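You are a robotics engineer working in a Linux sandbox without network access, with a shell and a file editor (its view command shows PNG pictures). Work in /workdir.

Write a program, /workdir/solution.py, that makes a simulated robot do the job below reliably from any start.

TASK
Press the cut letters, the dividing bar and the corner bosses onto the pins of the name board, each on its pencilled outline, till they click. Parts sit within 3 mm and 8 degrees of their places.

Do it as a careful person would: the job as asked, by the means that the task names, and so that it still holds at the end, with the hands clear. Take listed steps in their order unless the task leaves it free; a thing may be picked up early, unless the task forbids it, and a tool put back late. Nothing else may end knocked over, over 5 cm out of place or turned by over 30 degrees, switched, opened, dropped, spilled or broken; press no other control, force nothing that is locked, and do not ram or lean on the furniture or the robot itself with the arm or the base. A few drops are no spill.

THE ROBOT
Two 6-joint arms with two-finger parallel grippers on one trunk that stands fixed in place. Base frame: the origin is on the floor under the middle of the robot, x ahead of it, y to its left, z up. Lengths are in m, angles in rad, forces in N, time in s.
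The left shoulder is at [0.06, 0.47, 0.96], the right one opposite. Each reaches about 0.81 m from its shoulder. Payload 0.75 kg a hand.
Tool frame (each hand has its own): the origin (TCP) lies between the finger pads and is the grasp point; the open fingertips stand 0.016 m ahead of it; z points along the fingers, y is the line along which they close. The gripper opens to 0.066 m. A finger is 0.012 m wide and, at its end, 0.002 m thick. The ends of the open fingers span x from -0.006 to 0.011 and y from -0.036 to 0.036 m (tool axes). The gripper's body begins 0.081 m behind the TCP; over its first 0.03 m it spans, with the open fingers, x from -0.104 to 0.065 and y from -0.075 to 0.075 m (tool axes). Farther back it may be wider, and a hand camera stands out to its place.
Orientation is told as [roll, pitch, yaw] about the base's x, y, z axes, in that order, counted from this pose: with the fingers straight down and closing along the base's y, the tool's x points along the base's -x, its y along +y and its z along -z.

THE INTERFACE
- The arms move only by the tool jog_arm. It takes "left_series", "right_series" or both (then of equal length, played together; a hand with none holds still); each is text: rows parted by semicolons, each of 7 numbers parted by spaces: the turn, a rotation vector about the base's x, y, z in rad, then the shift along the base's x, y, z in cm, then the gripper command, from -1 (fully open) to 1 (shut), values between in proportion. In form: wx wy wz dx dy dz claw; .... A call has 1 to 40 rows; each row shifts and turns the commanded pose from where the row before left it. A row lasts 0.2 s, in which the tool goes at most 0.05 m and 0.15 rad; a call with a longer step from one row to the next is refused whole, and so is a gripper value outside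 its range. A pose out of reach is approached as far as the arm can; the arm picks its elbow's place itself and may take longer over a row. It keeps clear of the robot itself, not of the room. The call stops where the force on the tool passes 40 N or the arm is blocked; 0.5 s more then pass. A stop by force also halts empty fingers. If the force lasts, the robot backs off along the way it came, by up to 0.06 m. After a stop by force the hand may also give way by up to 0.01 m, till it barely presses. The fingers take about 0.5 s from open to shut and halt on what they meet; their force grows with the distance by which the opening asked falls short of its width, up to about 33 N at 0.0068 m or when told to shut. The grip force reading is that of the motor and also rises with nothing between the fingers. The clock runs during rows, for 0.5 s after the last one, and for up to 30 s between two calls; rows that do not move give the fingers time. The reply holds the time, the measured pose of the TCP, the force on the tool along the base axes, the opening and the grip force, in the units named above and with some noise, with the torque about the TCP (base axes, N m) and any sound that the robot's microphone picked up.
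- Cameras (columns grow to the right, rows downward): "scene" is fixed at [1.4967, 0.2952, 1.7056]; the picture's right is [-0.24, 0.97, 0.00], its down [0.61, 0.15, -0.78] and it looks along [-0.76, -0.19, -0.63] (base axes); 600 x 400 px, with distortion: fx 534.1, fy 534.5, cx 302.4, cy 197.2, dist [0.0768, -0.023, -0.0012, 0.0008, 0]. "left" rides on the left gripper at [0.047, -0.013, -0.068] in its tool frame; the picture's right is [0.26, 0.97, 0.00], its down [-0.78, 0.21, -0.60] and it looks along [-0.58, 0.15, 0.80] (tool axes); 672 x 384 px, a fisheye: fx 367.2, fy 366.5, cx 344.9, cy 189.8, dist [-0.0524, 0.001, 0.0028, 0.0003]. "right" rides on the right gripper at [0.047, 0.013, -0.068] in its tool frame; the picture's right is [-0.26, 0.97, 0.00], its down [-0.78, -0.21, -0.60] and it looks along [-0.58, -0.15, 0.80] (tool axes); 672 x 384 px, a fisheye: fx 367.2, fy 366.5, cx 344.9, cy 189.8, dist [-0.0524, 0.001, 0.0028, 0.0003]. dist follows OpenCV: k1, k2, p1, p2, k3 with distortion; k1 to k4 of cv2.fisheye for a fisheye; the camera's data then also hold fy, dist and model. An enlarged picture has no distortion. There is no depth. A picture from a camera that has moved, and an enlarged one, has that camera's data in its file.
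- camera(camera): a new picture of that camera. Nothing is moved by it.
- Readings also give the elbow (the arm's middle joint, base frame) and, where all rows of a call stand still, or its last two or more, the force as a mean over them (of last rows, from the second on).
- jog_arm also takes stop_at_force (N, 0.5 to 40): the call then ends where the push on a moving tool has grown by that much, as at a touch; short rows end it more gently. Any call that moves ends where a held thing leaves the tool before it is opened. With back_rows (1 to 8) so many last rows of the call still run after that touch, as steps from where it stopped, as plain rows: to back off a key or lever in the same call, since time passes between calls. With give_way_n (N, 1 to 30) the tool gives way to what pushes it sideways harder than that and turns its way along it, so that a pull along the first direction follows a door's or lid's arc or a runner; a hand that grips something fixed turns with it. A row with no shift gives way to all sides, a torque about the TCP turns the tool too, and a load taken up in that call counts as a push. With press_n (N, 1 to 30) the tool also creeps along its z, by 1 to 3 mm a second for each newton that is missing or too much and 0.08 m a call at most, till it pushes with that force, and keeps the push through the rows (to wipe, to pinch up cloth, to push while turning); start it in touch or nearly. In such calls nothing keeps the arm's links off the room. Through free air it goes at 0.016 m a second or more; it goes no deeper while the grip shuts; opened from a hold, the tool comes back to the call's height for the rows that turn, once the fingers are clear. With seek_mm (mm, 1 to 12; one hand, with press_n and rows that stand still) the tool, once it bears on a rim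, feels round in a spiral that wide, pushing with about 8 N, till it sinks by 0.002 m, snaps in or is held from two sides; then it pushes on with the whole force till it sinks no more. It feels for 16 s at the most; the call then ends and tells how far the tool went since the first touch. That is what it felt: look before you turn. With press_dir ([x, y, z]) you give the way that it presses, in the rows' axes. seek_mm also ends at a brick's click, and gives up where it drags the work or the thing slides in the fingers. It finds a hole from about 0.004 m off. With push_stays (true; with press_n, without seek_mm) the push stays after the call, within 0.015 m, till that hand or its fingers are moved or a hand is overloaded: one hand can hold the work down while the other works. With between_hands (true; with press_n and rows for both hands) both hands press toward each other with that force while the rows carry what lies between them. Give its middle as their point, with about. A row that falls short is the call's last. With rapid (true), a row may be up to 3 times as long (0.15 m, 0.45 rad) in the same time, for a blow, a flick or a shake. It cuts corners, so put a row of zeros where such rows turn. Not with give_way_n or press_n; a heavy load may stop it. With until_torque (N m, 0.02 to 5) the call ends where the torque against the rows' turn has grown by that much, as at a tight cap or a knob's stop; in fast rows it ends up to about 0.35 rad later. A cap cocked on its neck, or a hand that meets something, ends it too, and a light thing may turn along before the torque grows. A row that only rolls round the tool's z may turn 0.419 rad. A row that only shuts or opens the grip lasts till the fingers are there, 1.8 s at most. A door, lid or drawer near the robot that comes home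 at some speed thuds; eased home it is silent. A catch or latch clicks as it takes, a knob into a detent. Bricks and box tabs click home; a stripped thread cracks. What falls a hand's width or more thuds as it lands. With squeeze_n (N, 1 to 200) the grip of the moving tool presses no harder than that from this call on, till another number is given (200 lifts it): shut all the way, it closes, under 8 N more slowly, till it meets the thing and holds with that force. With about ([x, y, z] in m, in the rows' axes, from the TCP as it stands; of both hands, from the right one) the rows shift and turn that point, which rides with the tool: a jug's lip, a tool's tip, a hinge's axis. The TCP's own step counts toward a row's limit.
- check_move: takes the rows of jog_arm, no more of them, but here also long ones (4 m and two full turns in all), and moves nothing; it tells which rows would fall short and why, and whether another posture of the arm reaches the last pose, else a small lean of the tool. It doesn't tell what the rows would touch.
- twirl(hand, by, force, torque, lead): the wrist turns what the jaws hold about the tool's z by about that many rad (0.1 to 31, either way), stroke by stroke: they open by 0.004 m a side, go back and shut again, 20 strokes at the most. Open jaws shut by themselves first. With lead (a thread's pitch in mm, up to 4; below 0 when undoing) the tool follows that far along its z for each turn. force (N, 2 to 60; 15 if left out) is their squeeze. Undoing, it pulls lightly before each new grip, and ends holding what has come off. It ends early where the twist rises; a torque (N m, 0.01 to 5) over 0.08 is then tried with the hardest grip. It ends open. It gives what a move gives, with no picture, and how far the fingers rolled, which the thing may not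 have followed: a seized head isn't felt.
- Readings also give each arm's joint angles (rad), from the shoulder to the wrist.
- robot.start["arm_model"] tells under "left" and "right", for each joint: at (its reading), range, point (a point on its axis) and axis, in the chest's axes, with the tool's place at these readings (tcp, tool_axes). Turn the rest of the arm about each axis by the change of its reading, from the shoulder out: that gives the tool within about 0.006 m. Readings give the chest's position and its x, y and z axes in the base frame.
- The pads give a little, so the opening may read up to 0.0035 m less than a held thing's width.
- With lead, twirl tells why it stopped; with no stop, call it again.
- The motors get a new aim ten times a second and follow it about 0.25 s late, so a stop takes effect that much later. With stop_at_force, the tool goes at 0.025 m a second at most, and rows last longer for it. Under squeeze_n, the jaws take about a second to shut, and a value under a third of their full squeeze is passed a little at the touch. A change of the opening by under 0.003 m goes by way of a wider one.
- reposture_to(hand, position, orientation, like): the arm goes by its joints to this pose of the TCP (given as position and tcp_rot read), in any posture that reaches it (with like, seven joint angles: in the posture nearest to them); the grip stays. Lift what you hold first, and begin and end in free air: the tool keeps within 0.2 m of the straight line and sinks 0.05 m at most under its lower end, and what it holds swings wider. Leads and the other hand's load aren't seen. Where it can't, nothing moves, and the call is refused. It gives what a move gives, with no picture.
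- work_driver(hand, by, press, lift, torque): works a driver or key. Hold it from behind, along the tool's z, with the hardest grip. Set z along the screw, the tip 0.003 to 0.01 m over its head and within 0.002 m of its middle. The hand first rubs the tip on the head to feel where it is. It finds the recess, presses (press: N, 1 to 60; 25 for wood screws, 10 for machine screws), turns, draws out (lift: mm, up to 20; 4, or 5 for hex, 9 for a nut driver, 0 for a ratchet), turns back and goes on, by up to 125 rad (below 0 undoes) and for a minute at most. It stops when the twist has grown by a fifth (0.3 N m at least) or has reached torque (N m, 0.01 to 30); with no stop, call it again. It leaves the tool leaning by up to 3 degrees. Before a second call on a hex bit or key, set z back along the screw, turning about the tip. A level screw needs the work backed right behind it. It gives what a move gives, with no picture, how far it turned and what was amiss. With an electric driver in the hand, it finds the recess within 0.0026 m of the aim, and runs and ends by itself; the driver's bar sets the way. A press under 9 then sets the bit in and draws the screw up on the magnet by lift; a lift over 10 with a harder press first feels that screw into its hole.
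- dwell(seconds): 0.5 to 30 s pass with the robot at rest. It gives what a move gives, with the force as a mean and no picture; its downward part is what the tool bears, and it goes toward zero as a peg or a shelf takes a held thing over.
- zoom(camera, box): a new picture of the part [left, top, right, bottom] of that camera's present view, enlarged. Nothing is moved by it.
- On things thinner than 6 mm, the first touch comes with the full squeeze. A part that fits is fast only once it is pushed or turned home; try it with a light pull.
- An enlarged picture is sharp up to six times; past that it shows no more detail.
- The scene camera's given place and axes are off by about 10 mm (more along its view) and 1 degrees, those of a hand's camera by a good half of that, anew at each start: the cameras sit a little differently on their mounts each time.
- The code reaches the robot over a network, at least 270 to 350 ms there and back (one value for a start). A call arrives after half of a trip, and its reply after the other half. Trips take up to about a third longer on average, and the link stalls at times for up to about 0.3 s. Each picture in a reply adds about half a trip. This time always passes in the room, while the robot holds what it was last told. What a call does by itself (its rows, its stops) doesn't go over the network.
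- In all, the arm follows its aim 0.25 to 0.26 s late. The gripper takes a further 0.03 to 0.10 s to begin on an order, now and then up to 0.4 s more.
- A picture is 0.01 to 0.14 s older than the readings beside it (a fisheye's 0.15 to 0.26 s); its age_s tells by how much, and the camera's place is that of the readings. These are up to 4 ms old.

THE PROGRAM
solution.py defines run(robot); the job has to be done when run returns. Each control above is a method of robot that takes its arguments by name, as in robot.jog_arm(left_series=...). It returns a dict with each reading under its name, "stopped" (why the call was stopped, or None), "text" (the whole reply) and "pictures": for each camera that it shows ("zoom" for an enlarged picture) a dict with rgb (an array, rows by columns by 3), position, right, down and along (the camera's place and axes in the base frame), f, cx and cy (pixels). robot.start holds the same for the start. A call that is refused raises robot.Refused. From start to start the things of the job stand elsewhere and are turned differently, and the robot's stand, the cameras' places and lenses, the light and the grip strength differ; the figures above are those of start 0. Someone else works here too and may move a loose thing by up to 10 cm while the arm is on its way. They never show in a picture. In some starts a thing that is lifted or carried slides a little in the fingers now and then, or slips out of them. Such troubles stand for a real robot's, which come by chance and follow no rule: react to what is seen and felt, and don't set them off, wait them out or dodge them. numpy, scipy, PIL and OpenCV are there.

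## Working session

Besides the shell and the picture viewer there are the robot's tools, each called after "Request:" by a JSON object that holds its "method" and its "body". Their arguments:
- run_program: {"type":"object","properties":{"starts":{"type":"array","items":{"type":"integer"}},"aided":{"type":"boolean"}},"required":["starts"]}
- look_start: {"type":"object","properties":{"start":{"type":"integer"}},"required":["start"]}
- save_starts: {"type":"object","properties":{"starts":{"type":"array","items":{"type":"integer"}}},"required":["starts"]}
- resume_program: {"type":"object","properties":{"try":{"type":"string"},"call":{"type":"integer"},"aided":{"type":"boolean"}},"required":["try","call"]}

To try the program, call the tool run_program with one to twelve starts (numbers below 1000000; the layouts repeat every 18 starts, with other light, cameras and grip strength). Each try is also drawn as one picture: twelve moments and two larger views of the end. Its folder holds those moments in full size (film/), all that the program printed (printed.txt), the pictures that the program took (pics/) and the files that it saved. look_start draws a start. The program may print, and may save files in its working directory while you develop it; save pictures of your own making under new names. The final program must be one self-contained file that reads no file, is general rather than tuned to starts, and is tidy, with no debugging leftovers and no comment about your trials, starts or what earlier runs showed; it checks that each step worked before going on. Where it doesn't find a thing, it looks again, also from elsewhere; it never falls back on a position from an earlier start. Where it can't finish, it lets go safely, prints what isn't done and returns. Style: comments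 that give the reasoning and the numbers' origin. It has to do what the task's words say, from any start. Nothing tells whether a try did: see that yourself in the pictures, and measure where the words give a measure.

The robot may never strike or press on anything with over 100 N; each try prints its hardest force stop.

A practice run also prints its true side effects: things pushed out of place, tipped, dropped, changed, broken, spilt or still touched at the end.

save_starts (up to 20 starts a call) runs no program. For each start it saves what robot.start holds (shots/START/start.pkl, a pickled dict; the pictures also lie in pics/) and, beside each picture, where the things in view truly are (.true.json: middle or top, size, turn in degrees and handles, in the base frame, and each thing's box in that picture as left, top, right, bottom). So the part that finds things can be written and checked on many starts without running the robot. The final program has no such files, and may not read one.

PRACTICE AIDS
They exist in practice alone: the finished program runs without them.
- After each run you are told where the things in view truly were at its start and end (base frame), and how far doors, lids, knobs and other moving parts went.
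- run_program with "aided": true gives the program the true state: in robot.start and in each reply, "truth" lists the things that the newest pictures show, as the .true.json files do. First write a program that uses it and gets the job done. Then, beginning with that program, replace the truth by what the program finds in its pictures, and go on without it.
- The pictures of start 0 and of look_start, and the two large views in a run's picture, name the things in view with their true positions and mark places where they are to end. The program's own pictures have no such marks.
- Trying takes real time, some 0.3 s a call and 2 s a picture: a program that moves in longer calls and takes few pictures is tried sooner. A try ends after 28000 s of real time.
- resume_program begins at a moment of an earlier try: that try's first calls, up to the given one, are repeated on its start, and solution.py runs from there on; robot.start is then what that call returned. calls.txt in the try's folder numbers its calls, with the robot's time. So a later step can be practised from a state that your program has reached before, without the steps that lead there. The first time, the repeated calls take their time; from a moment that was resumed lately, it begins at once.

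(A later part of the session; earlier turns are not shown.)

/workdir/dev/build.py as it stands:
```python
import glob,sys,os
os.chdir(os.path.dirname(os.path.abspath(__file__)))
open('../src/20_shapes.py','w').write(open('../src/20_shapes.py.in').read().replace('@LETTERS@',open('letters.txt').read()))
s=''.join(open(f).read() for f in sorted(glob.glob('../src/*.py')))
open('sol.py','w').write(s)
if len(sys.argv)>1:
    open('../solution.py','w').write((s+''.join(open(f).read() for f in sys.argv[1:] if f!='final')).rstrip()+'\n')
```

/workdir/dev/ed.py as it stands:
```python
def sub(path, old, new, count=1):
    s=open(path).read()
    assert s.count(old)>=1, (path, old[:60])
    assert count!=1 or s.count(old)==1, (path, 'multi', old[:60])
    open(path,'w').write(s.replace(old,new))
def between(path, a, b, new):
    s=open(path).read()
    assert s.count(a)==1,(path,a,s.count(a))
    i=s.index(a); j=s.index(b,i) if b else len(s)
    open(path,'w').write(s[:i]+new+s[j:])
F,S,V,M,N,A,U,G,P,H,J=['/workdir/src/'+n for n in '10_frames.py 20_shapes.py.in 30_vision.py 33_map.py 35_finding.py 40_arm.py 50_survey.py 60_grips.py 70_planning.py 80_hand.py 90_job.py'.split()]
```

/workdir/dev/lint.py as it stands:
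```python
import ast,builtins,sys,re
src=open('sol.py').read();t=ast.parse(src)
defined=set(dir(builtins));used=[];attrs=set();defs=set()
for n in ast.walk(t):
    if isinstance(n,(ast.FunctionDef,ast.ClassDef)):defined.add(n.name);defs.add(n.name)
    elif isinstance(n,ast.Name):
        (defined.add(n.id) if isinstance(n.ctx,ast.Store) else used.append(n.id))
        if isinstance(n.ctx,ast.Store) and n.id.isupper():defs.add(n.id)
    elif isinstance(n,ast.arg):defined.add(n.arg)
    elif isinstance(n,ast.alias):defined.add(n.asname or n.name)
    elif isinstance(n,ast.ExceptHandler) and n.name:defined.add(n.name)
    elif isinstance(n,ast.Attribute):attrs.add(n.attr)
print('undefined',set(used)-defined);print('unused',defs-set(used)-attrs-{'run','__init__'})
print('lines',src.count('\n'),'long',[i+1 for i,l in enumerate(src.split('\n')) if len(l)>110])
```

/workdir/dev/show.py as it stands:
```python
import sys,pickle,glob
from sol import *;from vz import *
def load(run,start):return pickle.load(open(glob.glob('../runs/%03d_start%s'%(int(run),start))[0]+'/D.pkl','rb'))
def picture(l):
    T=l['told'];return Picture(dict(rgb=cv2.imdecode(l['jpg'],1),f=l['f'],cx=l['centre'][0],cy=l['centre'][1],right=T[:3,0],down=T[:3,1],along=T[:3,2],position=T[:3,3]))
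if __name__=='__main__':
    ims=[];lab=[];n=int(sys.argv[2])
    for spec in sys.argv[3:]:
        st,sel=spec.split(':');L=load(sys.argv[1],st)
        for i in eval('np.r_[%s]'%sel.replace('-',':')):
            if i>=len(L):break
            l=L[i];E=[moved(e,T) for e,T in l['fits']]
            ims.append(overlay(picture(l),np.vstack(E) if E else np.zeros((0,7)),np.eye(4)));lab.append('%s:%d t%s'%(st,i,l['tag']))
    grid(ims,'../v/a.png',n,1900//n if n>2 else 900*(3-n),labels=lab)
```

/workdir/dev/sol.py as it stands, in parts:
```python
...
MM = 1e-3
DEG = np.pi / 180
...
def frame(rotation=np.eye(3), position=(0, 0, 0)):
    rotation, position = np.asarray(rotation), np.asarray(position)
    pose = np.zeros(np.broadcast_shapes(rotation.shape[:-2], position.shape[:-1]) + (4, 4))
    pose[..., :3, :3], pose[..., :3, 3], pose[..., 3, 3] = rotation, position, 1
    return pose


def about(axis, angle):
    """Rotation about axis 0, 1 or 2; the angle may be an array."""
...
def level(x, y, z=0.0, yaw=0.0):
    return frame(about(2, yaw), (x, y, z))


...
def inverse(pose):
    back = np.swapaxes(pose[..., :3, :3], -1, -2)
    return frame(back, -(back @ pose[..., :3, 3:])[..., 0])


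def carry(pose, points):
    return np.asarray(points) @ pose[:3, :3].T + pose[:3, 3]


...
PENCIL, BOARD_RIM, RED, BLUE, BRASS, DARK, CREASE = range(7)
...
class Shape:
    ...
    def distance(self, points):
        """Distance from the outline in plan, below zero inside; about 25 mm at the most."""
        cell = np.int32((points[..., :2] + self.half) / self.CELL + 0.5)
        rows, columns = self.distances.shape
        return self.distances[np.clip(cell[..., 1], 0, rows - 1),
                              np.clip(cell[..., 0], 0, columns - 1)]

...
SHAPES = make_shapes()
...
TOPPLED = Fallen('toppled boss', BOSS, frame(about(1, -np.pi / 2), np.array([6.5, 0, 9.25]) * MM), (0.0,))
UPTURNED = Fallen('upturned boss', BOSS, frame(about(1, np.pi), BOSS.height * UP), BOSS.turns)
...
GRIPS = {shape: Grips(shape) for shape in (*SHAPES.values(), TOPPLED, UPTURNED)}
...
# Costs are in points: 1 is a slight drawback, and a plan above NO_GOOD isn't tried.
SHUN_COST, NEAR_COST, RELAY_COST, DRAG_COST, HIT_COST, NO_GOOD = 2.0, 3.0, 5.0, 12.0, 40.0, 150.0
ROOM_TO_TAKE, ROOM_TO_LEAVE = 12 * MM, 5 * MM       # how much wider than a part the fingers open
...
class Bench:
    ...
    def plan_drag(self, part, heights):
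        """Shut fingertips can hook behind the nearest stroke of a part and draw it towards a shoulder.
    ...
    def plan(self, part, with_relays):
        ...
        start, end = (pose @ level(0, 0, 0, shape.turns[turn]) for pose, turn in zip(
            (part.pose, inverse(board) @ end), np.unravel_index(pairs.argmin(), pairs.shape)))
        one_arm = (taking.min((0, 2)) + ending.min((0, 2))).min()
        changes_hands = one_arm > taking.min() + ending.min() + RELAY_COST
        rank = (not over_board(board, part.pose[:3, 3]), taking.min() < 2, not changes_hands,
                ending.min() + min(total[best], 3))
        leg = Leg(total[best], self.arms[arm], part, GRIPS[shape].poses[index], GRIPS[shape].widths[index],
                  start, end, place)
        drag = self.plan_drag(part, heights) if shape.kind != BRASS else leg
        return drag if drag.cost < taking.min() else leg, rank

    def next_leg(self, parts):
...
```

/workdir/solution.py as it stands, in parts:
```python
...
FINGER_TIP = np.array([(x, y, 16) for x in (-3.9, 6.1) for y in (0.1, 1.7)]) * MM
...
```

```bash
cd /workdir; grep -n "=====" runs/038_start118/trace.txt | cut -c1-200 | head -12; echo; for f in runs/03[0-9]_start*/trace.txt; do grep -H "=====" $f; done | awk '{for(i=1;i<=NF;i++){if($i=="cost")c=$(i+1); if($i=="lean")l=$(i+1)}; if (l>=40 || c>9) print}' | cut -c1-190 | head -50; cat runs/03[0-9]_start*/trace.txt | grep -c "====="
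```

```text
48:  123  carry_out ===== right aa cost 6.2 place None from [ 535.44 -304.43  742.36] to [268.55 -68.74 -12.  ] lean 30 real 222
64:  197  carry_out ===== left o cost 0.1 place 2 from [395.99 431.68 741.06] to [34.5 36.6  0. ] lean 30 real 300
144:  288  carry_out ===== right o cost 0.3 place 7 from [ 462.87 -125.12  741.25] to [109.3 -57.4   0. ] lean 30 real 443
226:  375  carry_out ===== left la cost 0.6 place 5 from [613.12 335.91 741.91] to [-41.1 -54.9   0. ] lean 30 real 579
288:  451  carry_out ===== left ya cost 0.5 place 6 from [573.53 410.18 741.85] to [ 38.3 -47.1   0. ] lean 17 real 718
352:  521  carry_out ===== left aa cost 0.8 place 0 from [360.32 -90.31 742.17] to [-81.4  39.1   0. ] lean 24 real 855
413:  595  carry_out ===== left da cost 1.2 place 3 from [479.   -50.04 741.93] to [85.9 47.   0. ] lean 30 real 986
483:  676  carry_out ===== left na cost 1.4 place 1 from [512.7  565.56 741.57] to [-17.3  47.    0. ] lean 24 real 1078
551:  750  carry_out ===== left ni cost 5.5 place 4 from [621.12  41.55 742.31] to [-101.   -47.5    0. ] lean 39 real 1178
627:  990  carry_out ===== right bar cost 5.4 place None from [ 465.48 -234.47  742.68] to [270.38 -71.57 -12.  ] lean 24 real 1640
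645: 1102  carry_out ===== left bar cost 0.3 place 8 from [359.7  -90.16 741.89] to [0. 0. 0.] lean 24 real 1704
794: 1250  carry_out ===== left bar cost 2.5 place 8 from [359.64 -91.01 740.76] to [0. 0. 0.] lean 35 real 1942

runs/030_start33/trace.txt:  300  carry_out ===== right bar cost 14.7 place None from [ 626.62 -400.2   739.48] to [ 106.22 -124.42  -12.  ] lean 24 real 273
runs/030_start33/trace.txt:  381  carry_out ===== left bar cost 9.7 place 8 from [451.   -15.67 740.6 ] to [0. 0. 0.] lean 39 real 314
runs/031_start19/trace.txt:  121  carry_out ===== left ya cost 9.5 place None from [665.93 354.64 743.85] to [-243.74 -151.31  -12.  ] lean 35 real 155
runs/031_start19/trace.txt:  324  carry_out ===== right da cost 9.6 place None from [527.13 -96.58 743.72] to [219.17 -85.61 -12.  ] lean 30 real 322
runs/031_start19/trace.txt: 1984  carry_out ===== left boss cost 16.9 place None from [622.79 324.19 743.14] to [  -5.44 -130.5   -12.  ] lean 17 real 1749
runs/031_start19/trace.txt: 2017  carry_out ===== right boss cost 9.7 place 10 from [419.78 104.7  743.36] to [146.  80.   0.] lean 39 real 1771
runs/031_start22/trace.txt:  438  carry_out ===== right aa cost 10.3 place None from [ 612.12 -264.15  743.06] to [197.29 -69.66 -12.  ] lean 30 real 459
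runs/031_start22/trace.txt:  544  carry_out ===== right da cost 16.4 place None from [ 482.68 -145.42  742.94] to [507.7   22.36 -12.  ] lean 24 real 551
runs/031_start22/trace.txt:  923  carry_out ===== right o cost 22.2 place 7 from [507.54 -29.43 750.75] to [109.3 -57.4   0. ] lean 17 real 882
runs/031_start22/trace.txt: 1076  carry_out ===== left ya cost 14.3 place 6 from [521.31  84.34 757.46] to [ 38.3 -47.1   0. ] lean 17 real 1057
runs/031_start22/trace.txt: 1503  carry_out ===== right da cost 11.9 place None from [ 522.8  -356.31  742.32] to [467.47  20.58 -12.  ] lean 30 real 1397
runs/031_start22/trace.txt: 1995  carry_out ===== left bar cost 47.0 place None from [492.56  93.31 758.92] to [-249.26  -61.51  -12.  ] lean 10 real 1767
runs/031_start22/trace.txt: 2081  carry_out ===== left bar cost 23.3 place None from [540.39  75.6  750.32] to [-204.32  -59.28  -12.  ] lean 17 real 1850
runs/031_start24/trace.txt:  970  carry_out ===== left aa cost 43.8 place 0 from [494.51  67.35 750.65] to [-81.4  39.1   0. ] lean 30 real 967
runs/031_start24/trace.txt: 1042  carry_out ===== left aa cost 46.0 place 0 from [492.95  66.97 750.2 ] to [-81.4  39.1   0. ] lean 30 real 1049
runs/031_start29/trace.txt:  210  carry_out ===== right aa cost 9.4 place None from [ 504.64 -250.15  739.67] to [151.71 -18.78   0.  ] lean 30 real 276
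runs/031_start29/trace.txt:  557  carry_out ===== right da cost 10.1 place None from [ 509.63 -114.98  739.34] to [ 36.17 -71.82   0.  ] lean 30 real 508
runs/031_start29/trace.txt:  617  carry_out ===== left da cost 9.3 place None from [473.1   33.47 753.63] to [-320.38   -4.95  -12.  ] lean 17 real 589
runs/031_start29/trace.txt:  902  carry_out ===== right o cost 23.1 place None from [498.29 -19.38 748.63] to [491.36 -11.87 -12.  ] lean 39 real 859
runs/031_start29/trace.txt: 2455  carry_out ===== right boss cost 9.0 place 10 from [655.52 -85.19 738.84] to [146.  80.   0.] lean 46 real 2187
runs/031_start33/trace.txt:  349  carry_out ===== right da cost 11.7 place None from [ 469.29 -153.19  740.15] to [ 49.57 -74.99   0.  ] lean 30 real 331
runs/031_start33/trace.txt:  396  carry_out ===== left da cost 16.7 place None from [469.84  19.54 749.36] to [-225.65  -21.85  -12.  ] lean 10 real 400
runs/031_start33/trace.txt: 1051  carry_out ===== left aa cost 34.9 place None from [522.33 280.17 740.24] to [-264.99  -64.95  -12.  ] lean 17 real 1022
runs/031_start33/trace.txt: 1482  carry_out ===== left o cost 44.0 place 2 from [515.   -36.42 743.9 ] to [34.5 36.6  0. ] lean 39 real 1386
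runs/031_start33/trace.txt: 1623  carry_out ===== right bar cost 9.8 place None from [ 485.   -183.23  738.99] to [ 21.39 -92.84   0.  ] lean 24 real 1507
runs/031_start33/trace.txt: 1679  carry_out ===== right bar cost 11.2 place None from [472.49 -58.9  740.94] to [139.47 -55.29   0.  ] lean 24 real 1552
runs/031_start46/trace.txt:  116  carry_out ===== left ni cost 9.9 place 4 from [625.78  34.98 742.55] to [-101.   -47.5    0. ] lean 39 real 204
runs/031_start46/trace.txt:  915  carry_out ===== left na cost 28.0 place 1 from [504.88 278.18 749.7 ] to [-17.3  47.    0. ] lean 10 real 998
runs/033_start101/trace.txt:  585  carry_out ===== right da cost 9.4 place 3 from [ 508.17 -113.48  739.82] to [85.9 47.   0. ] lean 46 real 604
runs/033_start101/trace.txt: 1588  carry_out ===== right boss cost 8.8 place 10 from [654.58 -83.36 740.74] to [146.  80.   0.] lean 46 real 1399
runs/033_start102/trace.txt: 1166  carry_out ===== right boss cost 14.8 place 12 from [617.38  -0.59 742.22] to [146. -80.   0.] lean 46 real 1147
runs/033_start105/trace.txt:  431  carry_out ===== left na cost 11.4 place None from [747.73 333.66 741.24] to [-227.64  -21.76  -12.  ] lean 35 real 474
runs/033_start105/trace.txt:  486  carry_out ===== right da cost 10.8 place None from [ 468.12 -156.46  740.89] to [212.11 -82.2  -12.  ] lean 17 real 510
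runs/033_start108/trace.txt:  124  carry_out ===== right o cost 8.7 place 7 from [ 720.63 -192.66  742.95] to [109.3 -57.4   0. ] lean 43 real 283
runs/033_start109/trace.txt:  249  carry_out ===== right da cost 10.5 place None from [527.13 -94.8  744.81] to [146.15 -10.58   0.  ] lean 35 real 334
runs/038_start110/trace.txt: 1294  carry_out ===== right bar cost 9.6 place None from [ 460.72 -233.57  742.8 ] to [ -13.16 -131.22  -12.  ] lean 39 real 1932
runs/038_start110/trace.txt: 1498  carry_out ===== right bar cost 11.6 place None from [ 467.16 -229.08  742.62] to [ 167.83 -117.21  -12.  ] lean 10 real 2153
419
```

```bash
cd /workdir/dev; ls -t *.py | head -40 | tr '\n' ' '; echo; grep -l "next_leg" *.py | grep -v "^sol" | xargs wc -l; nproc
```

```text
sol.py x_hk.py x_dr.py x_ni2.py x_ni.py k8.py k7.py k6.py k5.py k4.py solution_036.py k3.py k2.py k1.py h1.py x_pull.py x_topple.py f7.py f6.py f5.py f4.py f3.py f2.py f1.py x_debug.py x_roll.py x_drops.py p11.py p10.py c5.py crop.py v1.py p9.py p8.py p6.py x_probe.py p7.py e22.py x_bar.py e21.py 
  251 e20.py
   18 p10.py
   12 p11.py
   24 p5.py
   38 p6.py
   25 x_pull.py
   48 x_topple.py
  416 total
2
```

```bash
cd /workdir/dev; cat p6.py; echo ------; cat p10.py; echo -----; cat p11.py; echo ----; cat k8.py | head -30
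```

```text
import pickle,sys,time
from sol import *
np.set_printoptions(suppress=True,linewidth=200,precision=2)
class A:
    def __init__(s,n):s.name=n

for n in eval(sys.argv[1]):
    B,F,H,_,top=pickle.load(open('maps/map%d.pkl'%n,'rb'));t0=time.time()
    sv=Survey(None);sv.state[sv.BOARD]=*B[:3,3],yaw_of(B);b=Bench(sv,[A('left'),A('right')])
    b.loose=[Part(SHAPES[k],p) for k,p in F];b.clutter=np.float32(H);b.table_top=np.float32(top);o='';slid=np.zeros(3)
    depth=ndimage.distance_transform_edt(top)-ndimage.distance_transform_edt(1-b.table_top)
    for kind in (RED,BLUE,BRASS):
        for it in range(30):
            parts=[p for p in b.loose if p.shape.kind==kind]
            if not parts:break
            leg=b.next_leg(parts);sh=leg.part.shape
            if leg.cost>NO_GOOD:o+=' FAIL:'+sh.name;b.loose.remove(leg.part);continue
            a,z=leg.start@leg.grip,sv.board()@leg.goal@leg.grip;a[2,3]=z[2,3]=.786
            path=swing(leg.arm.name,a,z,inverse(leg.grip)[:3,3],b.hub(leg.arm));assert np.allclose(path[0],a) and np.allclose(path[-1],z,atol=1e-6)
            q=sv.joints_for(leg.arm,path);d=lookup(depth,(path@inverse(leg.grip))[:,:3,3])
            x=''
            if d.min()<min(d[0],d[-1],15)-3:x+='{out %.0f}'%d.min()
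            if np.abs(np.diff(q,axis=0)).max()>.25 or (q<LOWEST).any() or (q>HIGHEST).any():x+='{jump %.2f}'%np.abs(np.diff(q,axis=0)).max()
            if max(tilt_of(p@inverse(leg.grip)) for p in path)>.05:x+="{tilt %.0f}"%(max(tilt_of(p@inverse(leg.grip)) for p in path)/DEG)
            if tilt_of(leg.grip)<140*DEG:x+='{LEAN%.0f}'%(180-tilt_of(leg.grip)/DEG)
            s0=sv.joints_for(leg.arm,leg.start@leg.grip)[1]
            if s0>1.08:x+='{s%.2f}'%s0
            if q[:,1].max()>1.1:x+='{sw%.2f}'%q[:,1].max()
            if len(path)>45:x+='{n%d}'%len(path)
            if leg.place is None:
                leg.part.pose=sv.board()@leg.goal;o+=' %s:%s>%.0f%s'%(leg.arm.name[0],sh.name,leg.cost,'TBL'[round(leg.goal[2,3]/.012)+1])+x
            else:
                q=sv.joints_for(leg.arm,sv.board()@leg.goal@leg.grip)
                b.loose.remove(leg.part);b.seated[leg.place]=Part(sh,leg.goal);o+=' %s:%s=%.0f'%(leg.arm.name[0],sh.name,leg.cost)+('(e%.1f)'%q[2] if q[2]<1.05 else '')+('(S%.2f)'%q[1] if q[1]>1.08 else '')+x
                if kind!=BRASS:
                    s=b.best_slide([p for i,p in enumerate(PLACES) if i not in b.seated],slid,(sv.board()@leg.goal@leg.grip)[:3,3])
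                    if s is not None:slid+=s;sv.move_board(shifted(sv.board(),s),0,0);o+=' SLIDE%s'%(s[:2]*1e3)
    print(n,o,'%.0fs'%(time.time()-t0),flush=True)
------
import pickle,sys,time
from sol import *
np.set_printoptions(suppress=True,linewidth=200,precision=2)
class A:
    def __init__(s,n):s.name=n
B,F,H,_,top=pickle.load(open('maps/map28.pkl','rb'))
sv=Survey(None);sv.state[sv.BOARD]=*B[:3,3],yaw_of(B);b=Bench(sv,[A('left'),A('right')])
b.loose=[Part(SHAPES[k],p) for k,p in F];b.clutter=np.float32(H);b.table_top=np.float32(top)
l=b.next_leg([p for p in b.loose if p.shape.name=='ni']);print('ni',l.cost,l.width,l.arm.name,(sv.board()@l.goal)[:3,3]*1e3,sv.joints_for(l.arm,l.start@l.grip))
b.loose=[p for p in b.loose if p.shape is BOSS]
for part in b.loose[:]:
    p0=part.pose;o='%s'%(p0[:2,3]*1e3);t0=time.time()
    for sh,yaw in [(UPTURNED,0),(TOPPLED,0),(TOPPLED,90),(TOPPLED,180)]:
        part.shape=sh;part.pose=level(*p0[:3,3],yaw*DEG)
        leg=b.next_leg([part]);a,z=leg.start@leg.grip,sv.board()@leg.goal@leg.grip
        path=swing(leg.arm.name,shifted(a,.046*UP),shifted(z,.04*UP),inverse(leg.grip)[:3,3],b.hub(leg.arm));q=sv.joints_for(leg.arm,path)
        o+=' %s%s%.0f(%.0f>%.0f n%d j%.2f p%.1f)'%(leg.arm.name[0],'=' if tilt_of(leg.goal)>1 else '>',leg.cost,180-tilt_of(a)/DEG,180-tilt_of(z)/DEG,len(path),np.abs(np.diff(q,axis=0)).max(),q[:,4].min())
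    part.shape=BOSS;part.pose=p0;print(o,'%.0fs'%(time.time()-t0))
-----
import pickle,sys,time
from sol import *
np.set_printoptions(suppress=True,linewidth=200,precision=2)
class A:
    def __init__(s,n):s.name=n
for n,name in((28,'ni'),(18,'o')):
    B,F,H,_,top=pickle.load(open('maps/map%d.pkl'%n,'rb'))
    sv=Survey(None);sv.state[sv.BOARD]=*B[:3,3],yaw_of(B);b=Bench(sv,[A('left'),A('right')])
    b.loose=[Part(SHAPES[k],p) for k,p in F];b.clutter=np.float32(H);b.table_top=np.float32(top)
    part=max([p for p in b.loose if p.shape.name==name],key=lambda p:p.pose[0,3]);heights=b.heights(part)
    d=b.plan_drag(part,heights);print(d.cost,sv.joints_for(d.arm,d.start@d.grip),d.grip[:3,3]*1e3)
    l=b.next_leg([part]);print(l.cost,l.width,sv.joints_for(l.arm,l.start@l.grip),180-tilt_of(l.grip)/DEG)
----
import pickle
from show import *
L=load(38,118);st=pickle.load(open('../shots/10/start.pkl','rb'))
class Rb: start=st
sc=[l for l in L if l['tag'].startswith('scene')][1];hl=[l for l in L if 'state' in l][45]
sv=Survey(sc['camera']);sv.state=hl['state'].copy();arms=[Arm(Rb,x) for x in SENSE];b=Bench(sv,arms)
z=sv.table();ni=SHAPES['ni']
b.seated={i:Part(*PLACES[i]) for i in (0,1,2,3,5,6,7)}
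P=lambda s,x,y,a:Part(s,level(x*MM,y*MM,z,a*DEG))
others=[P(BAR,465,-234,177),P(BOSS,446,473,0),P(BOSS,372,517,0),P(BOSS,562,-95,0),P(BOSS,387,-37,0)]
b.table_top[:]=0;paint(b.table_top,[np.array([[.33,-.35],[.66,-.35],[.66,.6],[.33,.6]])],1)
for x,y,a in ((666,-18,-91),(672,-12,-91),(680,-10,-91),(690,-10,-91),(621,42,116),(640,10,0),(650,0,0),(780,-200,0),(800,-250,40)):
    p=P(ni,x,y,a);b.loose=others+[p];l=b.plan(p,True)[0];d=b.plan_drag(p,b.heights(p))
    print(x,y,'r %.3f'%min(np.hypot(x*MM-.06,y*MM-s) for s in (.47,-.47)),l.arm.name,'cost %.1f w %.0f lean %.0f'%(l.cost,l.width/MM,180-tilt_of(l.grip)/DEG),'drag %.1f'%d.cost,180-tilt_of(d.grip)/DEG,sv.joints_for(d.arm,p.pose@d.grip).round(2))
```

```bash
cd /workdir/dev; ls maps | tr '\n' ' '; python3 - <<'E'
from ed import *
sub(P,'''2.0, 3.0, 5.0, 12.0, 40.0, 150.0''','''2.0, 3.0, 5.0, 7.0, 40.0, 150.0''')
sub(P,'''        drag = self.plan_drag(part, heights) if shape.kind != BRASS else leg
        return drag if drag.cost < taking.min() else leg, rank
''','''        # A stretched pinch, on the near end, can shoot the part further out: drawing it in is safer.
        drag = self.plan_drag(part, heights) if shape.kind != BRASS else leg
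        return drag if drag.cost < taking[..., GRIPS[shape].plain].min() else leg, rank
''')
sub(J,'''f'the {leg.part.shape.name} could not be pinched and was drawn closer\'''','''f'the {leg.part.shape.name} was hard to pinch and has been drawn closer\'''')
E
python3 build.py final; python3 lint.py
sed -e "s/            if len(path)>45.*/            if leg.width==0:x+='{DRAG}';b.failed.append(leg)\n            elif np.abs(GRIPS[sh].poses-leg.grip).sum((1,2)).argmin()>=GRIPS[sh].plain.stop:x+='{STRETCH r%.2f}'%np.linalg.norm((leg.start[:3,3]-SHOULDER[leg.arm.name])[:2])/" p6.py > p12.py
(timeout 550 python3 p12.py "range(18,27)" > /tmp/a.txt 2>&1 & timeout 550 python3 p12.py "range(27,36)" > /tmp/b.txt 2>&1; wait); cat /tmp/a.txt /tmp/b.txt | cut -c1-420
```

```text
map18.pkl map19.pkl map20.pkl map21.pkl map22.pkl map23.pkl map24.pkl map25.pkl map26.pkl map27.pkl map28.pkl map29.pkl map30.pkl map31.pkl map32.pkl map33.pkl map34.pkl map35.pkl undefined set()
unused set()
lines 2402 long []
18  r:o>9T{LEAN45}{s1.14}{sw1.10}{DRAG} r:ni>7B l:ni=1{tilt 8} SLIDE[-23.  12.] r:aa>8B l:aa=1{tilt 14} l:la=0 l:ya=1 l:o=2(e0.9){tilt 17} r:da=3(e1.0){s1.09} l:na=6(e0.9){tilt 23} r:o>10B{s1.09} l:o=3(e1.0){tilt 20} r:bar>9L l:bar=1 r:boss=0 l:boss=0 l:boss=1{s1.10} r:boss=1(e1.0) 20s
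19  r:aa>6T r:ni>8T{tilt 3}{s1.09} r:da>9T{tilt 9} l:o=0 r:o>6T l:la=0 l:o=1{s1.09} l:aa=1 l:ya>7T{s1.08} l:ya=0 l:na=2 SLIDE[-14.  30.] l:ni=3{s1.12} l:da=2(e1.0) SLIDE[-9. -7.] r:bar>5T l:bar=0 SLIDE[  0. -46.] l:boss=0 r:boss=0 l:boss=0 r:boss=12(e0.9)(S1.12){LEAN46}{STRETCH r0.60} 27s
20  r:ni>6T r:aa>7T r:da>7T l:o=0 r:o=0 l:la=1 l:ya=1 l:aa=1 l:na=2 l:ni=2 l:da=3(e1.0) SLIDE[-23.   0.] r:bar>5T l:bar=0 l:boss=0 l:boss=0 r:boss=0 r:boss=4(e0.9)(S1.10) 29s
21  l:la=0 l:o=0 l:ya=0 l:na=1 r:o>5T l:o=0 r:aa>6T l:aa=1 r:da=5(e0.9) l:ni=3 r:bar>5T l:bar=0 l:boss=0 l:boss=0 l:boss=0{s1.09} r:boss=1(e1.0) 35s
22  r:ni>8B l:ni=1 SLIDE[-23.  12.] r:aa>8B{s1.09} l:aa=1{s1.10} r:da>11B{s1.08} l:da=5(e0.9) l:o=0 r:o>6T{s1.09} l:ya=1 l:o=1(e1.0){s1.10} SLIDE[  0. -24.] l:la>6T l:la=0 l:na>8T l:na=3(e1.0){tilt 5} r:bar>10L l:bar=2(e1.0) l:boss=0 r:boss=0 l:boss=0 r:boss=3(e0.9)(S1.09) 26s
23  r:aa>7B l:aa=1 r:ni>8B{s1.10} l:ni=1 l:o=0 r:o=6(e0.8)(S1.12) l:la=0 l:ya=1 l:na=2 r:da=3(e1.0) r:bar=8(e0.9)(S1.09){tilt 10} l:boss=0 r:boss=0 l:boss=0{s1.09} r:boss=1 18s
24  r:ni>7B l:ni=1 SLIDE[-23.  12.] l:o=0 r:o=0{s1.09} l:la=0 l:ya=1 r:aa>6T l:aa=1{s1.10} l:na=4(e0.9) r:da>8T{s1.10} l:da=2 r:bar>6T{s1.08} l:bar=0{s1.10} l:boss=0 r:boss=0{s1.10} l:boss=0{s1.10} r:boss=2(e1.0) 28s
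25  r:o>6B l:o=0 SLIDE[-23. -12.] r:da>7B l:da=1 l:o=0 l:ya=0 l:na=1 r:aa=1 r:ni>8T{s1.09} r:ni=1{s1.09} l:la=2(e1.0) r:bar=5(e0.8)(S1.11){tilt 3} l:boss=0{s1.10} l:boss=0 r:boss=0 r:boss=1 19s
26  r:aa>8B l:aa=1 SLIDE[-23. -12.] r:ni>9B{s1.12} l:ni=1 r:o=0{s1.09} l:la=0 l:ya=1 l:o=1 l:na>7T l:na=2 r:da=4(e1.0) r:bar>8B l:bar=0 l:boss=0 r:boss=0 l:boss=0 r:boss=1(e1.0) 18s
27  r:ni>7B l:ni=1 SLIDE[-23.  12.] r:aa>6T l:o=0 r:o>6B l:o=0 l:la=0 l:ya=1 l:aa=1{s1.09} l:na=3 r:da>7T l:da=2 r:bar>6T{s1.10} l:bar=1{s1.10} l:boss=0 r:boss=0 l:boss=0{s1.10} r:boss=3(e0.9)(S1.08) 28s
28  l:ni>7T{LEAN44}{s1.11}{DRAG} r:aa>6T l:o=0 r:o=0 l:la=1 l:ya=1 l:aa=1 l:da=1{s1.11} l:na=1 l:ni=3 r:bar>5T l:bar=0 l:boss=0 l:boss=0 r:boss=0 r:boss=2(e1.0) 21s
29  r:aa>8B{tilt 17} l:aa=1{s1.10} SLIDE[-23. -23.] r:ni>8B l:ni=1 l:la=0 l:o=1 r:o=1{tilt 9}{s1.08} l:na=2 l:ya>7T l:ya=1 r:da=6(e0.8)(S1.12) r:bar>9L l:bar=0 l:boss=0 r:boss=0 l:boss=0 r:boss=7(e0.9)(S1.10){s1.14} 18s
30  r:aa>6T l:la=0 l:o=0 r:o>5T l:o=0 l:ya=1 l:aa=1 l:na=1 r:da=3(e0.9) l:ni=3{s1.10} r:bar>5T l:bar=0 r:boss=12{jump 0.30}{LEAN46}{s1.17}{sw1.10}{STRETCH r0.73} l:boss=0 l:boss=0 r:boss=1 32s
31  r:aa>7B l:aa=1 SLIDE[-23. -23.] r:ni>7B l:ni=1 l:o=0 l:la=0 l:ya=1 r:da=1{tilt 6} l:na=2 r:o=4(e0.9)(S1.10){tilt 4} r:bar=6(e1.0){tilt 20} l:boss=0 r:boss=0 l:boss=0 r:boss=1 14s
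32  r:ni>7T r:o=0 l:la=0 l:na=1 l:o=1{tilt 5} l:ya=1 l:da=1 l:aa=2(e1.0){s1.11} l:ni=6{s1.14} r:bar>5T l:bar=0 l:boss=0 r:boss=0 l:boss=0 r:boss=1(e1.0) 22s
33  r:ni>9B{s1.11} l:ni=1 SLIDE[-23.  12.] r:aa>8B{s1.08} l:aa=2 r:o=0 l:la=0 l:ya>6T l:ya=0 l:o=2(e1.0) SLIDE[  0. -35.] r:da=6(e0.8)(S1.12) l:na>12T{s1.11} l:na=6(e0.8)(S1.13) r:bar>11B l:bar=3(e0.9)(S1.09) l:boss=0 r:boss=0 l:boss=1 r:boss=3(e0.9) 22s
34  r:ni>7T r:aa>6T l:o=0 r:o>5T l:o=0 l:la=0 l:ya=1 l:aa=1 l:na=2 SLIDE[-14.  30.] l:da=2 l:ni=2 r:bar>5T l:bar=0 SLIDE[ -9. -53.] l:boss=0 l:boss=0 r:boss=0 r:boss=3(e0.9)(S1.09) 29s
35  r:aa>6T l:o=0 l:la=0 l:o=0{s1.09} l:ya=0 l:aa=1 l:da=1 l:na=1 l:ni=9{s1.15} r:bar>5T l:bar=0{s1.10} l:boss=0 l:boss=0 r:boss=0 l:boss=1{s1.10} 27s
```

```bash
cd /workdir; sed -n 1,45p src/10_frames.py; diff -r src dev/src_033; grep -n -i "start [0-9]\|trial\|run 0\|debug\|earlier run" solution.py | head; grep -n "open(\|pickle\|truth" solution.py | head; ls -la solution.py
```

```text
"""Press the cut letters, the dividing bar and the corner bosses onto the pins of the name board.

The holes forgive about 0.7 mm, while the arms are read several millimetres and degrees wrong. So:
1. The scene camera finds the board and the parts by their outlines, and each arm is calibrated by
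   looking at its own fingers and at the board.
2. Each part is found again from close by and pinched. Where one grip can't serve both ends of its
   way, it is laid down in between and taken up anew.
3. Over its place, the part and the pencilled outlines are measured in one picture. It is lowered in
   small steps till the pins are in its holes, and pressed till it clicks.
4. The hand lets go and looks whether the part lies flat on its outline.
Whenever a step fails, say because a part has slipped or been moved, all is found and planned anew.
Lengths are in m and angles in rad, unless a comment says otherwise.
"""
import contextlib
import copy
import itertools

import cv2
import numpy as np
from scipy import ndimage
from scipy.spatial.transform import Rotation

MM = 1e-3
DEG = np.pi / 180
UP = np.array([0.0, 0.0, 1.0])


# ---------------------------------------------------------------------------------------------
# Frames. A pose is a 4 x 4 matrix; a small change of one is [turn (3), shift (3)] in its own axes.
# ---------------------------------------------------------------------------------------------

def frame(rotation=np.eye(3), position=(0, 0, 0)):
    rotation, position = np.asarray(rotation), np.asarray(position)
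    pose = np.zeros(np.broadcast_shapes(rotation.shape[:-2], position.shape[:-1]) + (4, 4))
    pose[..., :3, :3], pose[..., :3, 3], pose[..., 3, 3] = rotation, position, 1
    return pose


def about(axis, angle):
    """Rotation about axis 0, 1 or 2; the angle may be an array."""
    i, j = (axis + 1) % 3, (axis + 2) % 3
    rotation = np.zeros(np.shape(angle) + (3, 3))
    rotation[..., axis, axis] = 1
    rotation[..., i, i] = rotation[..., j, j] = np.cos(angle)
    rotation[..., j, i], rotation[..., i, j] = np.sin(angle), -np.sin(angle)
diff -r src/70_planning.py dev/src_033/70_planning.py
7c7
< SHUN_COST, NEAR_COST, RELAY_COST, DRAG_COST, HIT_COST, NO_GOOD = 2.0, 3.0, 5.0, 7.0, 40.0, 150.0
---
> SHUN_COST, NEAR_COST, RELAY_COST, DRAG_COST, HIT_COST, NO_GOOD = 2.0, 3.0, 5.0, 12.0, 40.0, 150.0
153,156c153
<         """Shut fingertips can hook behind the nearest stroke of a part and draw it towards a shoulder.
< 
<         That reaches further than a grip: the hand may lean by 48 degrees, till its bracket nears the table.
<         """
---
>         """Shut fingertips on the near end of a flat part can draw it towards a shoulder."""
160,161c157
<         for arm, side, lean, length in itertools.product(self.arms, (-0.35, -0.2, 0.2, 0.35), (39, 44, 48),
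<                                                          (40 * MM, 20 * MM)):
---
>         for arm, side, length in itertools.product(self.arms, (-0.35, 0.35), (40 * MM, 20 * MM)):
163,166c159,160
<             rotation = leaning(np.arctan2(-way[1], -way[0]) + side, lean * DEG)
<             hooks = tops - 10 * MM * way
<             hooks = hooks[shape.distance(carry(inverse(part.pose), hooks)) > 4 * MM]
<             tool = frame(rotation, hooks[(hooks @ way).argmax()] - rotation @ FINGER_TIP[0])
---
>             rotation = leaning(np.arctan2(-way[1], -way[0]) + side, 39 * DEG)
>             tool = frame(rotation, tops[(tops @ way).argmax()] - rotation @ FINGER_TIP[0])
171c165
<             cost = (DRAG_COST * (1 + before) + HIT_COST * hit - length / (20 * MM) + (lean - 39) / 5
---
>             cost = (DRAG_COST * (1 + before) + HIT_COST * hit - length / (20 * MM)
224d217
<         # A stretched pinch, on the near end, can shoot the part further out: drawing it in is safer.
226c219
<         return drag if drag.cost < taking[..., GRIPS[shape].plain].min() else leg, rank
---
>         return drag if drag.cost < taking.min() else leg, rank
diff -r src/80_hand.py dev/src_033/80_hand.py
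76,77d75
<             # Till the arm is calibrated, its errors and the scene camera's add up, also in height.
<             radius, turn, heights = (56, 6, (0, -20, 20)) if prior[5, 5] > (6 * MM) ** 2 else (32, 4, (0,))
79,81c77
<             wider = max((search(picture, model, guess, prior, radius * MM, 7 * MM,
<                                 np.array([-turn, 0, turn]) * DEG, guess @ level(0, 0, z * MM))
<                          for z in heights), key=lambda one: one.found)
---
>             wider = search(picture, model, guess, prior, 32 * MM, 7 * MM, (-4 * DEG, 0, 4 * DEG))
138,140c134
<         # The bar can tip between the flat pads, but it can't swing sideways.
<         prior = part_spread(shape, np.array([1.5, 1.5, 0.2 if shape is BAR else 1.5]) * DEG,
<                             np.array([2, 2, 0.4 if shape is BOSS else 2]) * MM)
---
>         prior = part_spread(shape, 1.5 * DEG, [2 * MM, 2 * MM, 0.4 * MM if shape is BOSS else 2 * MM])
161,162c155,156
<         # The first fit counts half: enough to hold the bar along this camera's line of sight.
<         prior = np.linalg.inv(np.linalg.inv(2 * cov) + np.linalg.inv(part_spread(BAR, 1.0, 1.0)))
---
>         # The first fit's errors are about four times what its covariance says.
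>         prior = np.linalg.inv(np.linalg.inv(16 * cov) + np.linalg.inv(part_spread(BAR, 1.0, 1.0)))
253c247
<         """Draw a part over the table, with the fingertips sunk by half its height behind a stroke."""
---
>         """Draw a part over the table. The joints give, so aiming 10 mm too low presses with 5 N."""
258,259c252,253
<         way = np.vstack([np.linspace(4 * MM * UP, -6 * MM * UP, 4),
<                          np.linspace(0, (end - start)[:3, 3] * (1, 1, 0), 12) - 6 * MM * UP])
---
>         way = np.vstack([np.linspace(4 * MM * UP, -10 * MM * UP, 4),
>                          np.linspace(0, (end - start)[:3, 3] * (1, 1, 0), 12) - 10 * MM * UP])
306d299
<             self.rise(2 * MM)       # takes the push off
diff -r src/90_job.py dev/src_033/90_job.py
206c206
<             raise Trouble(f'the {leg.part.shape.name} was hard to pinch and has been drawn closer')
---
>             raise Trouble(f'the {leg.part.shape.name} could not be pinched and was drawn closer')
224,225c224
<             if leg.part.shape is not BAR:       # its height, judged by its width alone, can be 6 mm off
<                 hand.see_held(hand.look())
---
>             hand.see_held(hand.look())
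-rw-r--r-- 1 agent agent 127295 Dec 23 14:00 solution.py
```

```bash
cd /workdir/dev; sed -n 84,91p ../src/20_shapes.py.in; cat > k9.py <<'E'
from sol import *
for n,s in SHAPES.items():
    if s.kind==BRASS: continue
    worst=1e9;w2=1e9
    for tilt in (0,15,30):
      for a in range(0,360,3):
        for b in (range(0,360,60) if tilt else (0,)):
            pose=level(0,0,0,a*DEG)@frame(about(2,b*DEG)@about(0,tilt*DEG)@about(2,-b*DEG))
            h=carry(pose,s.top_spots)-10*MM*np.array([1,0,0]);d=s.distance(carry(inverse(pose),h))
            worst=min(worst,(d>4*MM).sum());w2=min(w2,d.max())
      print(n,tilt,len(s.top_spots),worst,'%.1f'%(w2/MM),end=' | ')
    print()
print(TOPPLED.kind,UPTURNED.kind,BRASS)
E
python3 k9.py
```

```text
        cv2.fillPoly(solid, [np.int32((loop + self.half) / self.CELL * 16) for loop in loops],
                     1, shift=4)
        self.distances = (ndimage.distance_transform_edt(1 - solid)
                          - ndimage.distance_transform_edt(solid)) * self.CELL
        inner = self.outline[::4, :3] + np.cross(UP, self.outline[::4, 3:]) * 5 * MM
        self.underside = np.vstack([self.outline[::4, :3], inner[self.distance(inner) < 0][::2]])
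        self.top_spots = self.underside[self.distance(self.underside) < -3 * MM] + self.height * UP

aa 0 36 2 4.7 | aa 15 36 1 4.4 | aa 30 36 0 3.4 | 
na 0 34 3 4.7 | na 15 34 3 4.5 | na 30 34 0 3.6 | 
da 0 34 3 4.8 | da 15 34 2 4.5 | da 30 34 0 3.6 | 
ni 0 35 4 4.7 | ni 15 35 3 4.4 | ni 30 35 0 3.5 | 
la 0 28 2 4.7 | la 15 28 2 4.4 | la 30 28 0 3.5 | 
ya 0 55 4 4.7 | ya 15 55 3 4.4 | ya 30 55 0 3.5 | 
o 0 20 2 4.7 | o 15 20 1 4.4 | o 30 20 0 3.4 | 
bar 0 50 1 4.7 | bar 15 50 1 4.4 | bar 30 50 0 3.5 | 
4 4 4
```

```bash
cd /workdir/dev; python3 - <<'E'
from ed import *
sub(P,'''            hooks = tops - 10 * MM * way
            hooks = hooks[shape.distance(carry(inverse(part.pose), hooks)) > 4 * MM]
            tool = frame(rotation, hooks[(hooks @ way).argmax()] - rotation @ FINGER_TIP[0])
''','''            hooks = tops - 10 * MM * way        # the tops lie 5 mm inside the outline
            free = shape.distance(carry(inverse(part.pose), hooks)) > 4 * MM
            hook = hooks[np.where(free, hooks @ way, -np.inf).argmax()]
            tool = frame(rotation, hook - rotation @ FINGER_TIP[0])
''')
E
python3 build.py final; python3 lint.py; timeout 200 python3 p12.py "[18,28]" | cut -c1-120; rm -rf src_044; cp -r ../src src_044; cp ../solution.py solution_044.py; tail -22 ../solution.py
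```

```text
undefined set()
unused set()
lines 2403 long []
18  r:o>9T{LEAN45}{s1.14}{sw1.10}{DRAG} r:ni>7B l:ni=1{tilt 8} SLIDE[-23.  12.] r:aa>8B l:aa=1{tilt 14} l:la=0 l:ya=1 l:
28  l:ni>7T{LEAN44}{s1.11}{DRAG} r:aa>6T l:o=0 r:o=0 l:la=1 l:ya=1 l:aa=1 l:da=1{s1.11} l:na=1 l:ni=3 r:bar>5T l:bar=0 l

    def report(self):
        left = [shape.name for index, (shape, _) in enumerate(PLACES) if index not in self.bench.seated]
        print(f'Not pressed on: {", ".join(left)}.' if left else 'All 13 parts are pressed on.')


def run(robot):
    job = Job(robot)
    try:
        job.prepare()
        for kinds in ({RED}, {RED, BLUE}, {RED, BLUE, BRASS}):      # letters, bar, bosses: the task's order
            job.finish(kinds)
    except Exception as trouble:        # whatever it is, the hands must still let go and get clear
        print(f'Giving up: {trouble}.')
    for hand in job.hands.values():
        try:
            if hand.part:
                hand.release()
            hand.park()
        except (Trouble, robot.Refused) as trouble:
            print(f'The {hand.arm.name} arm is not parked: {trouble}.')
    job.report()
```

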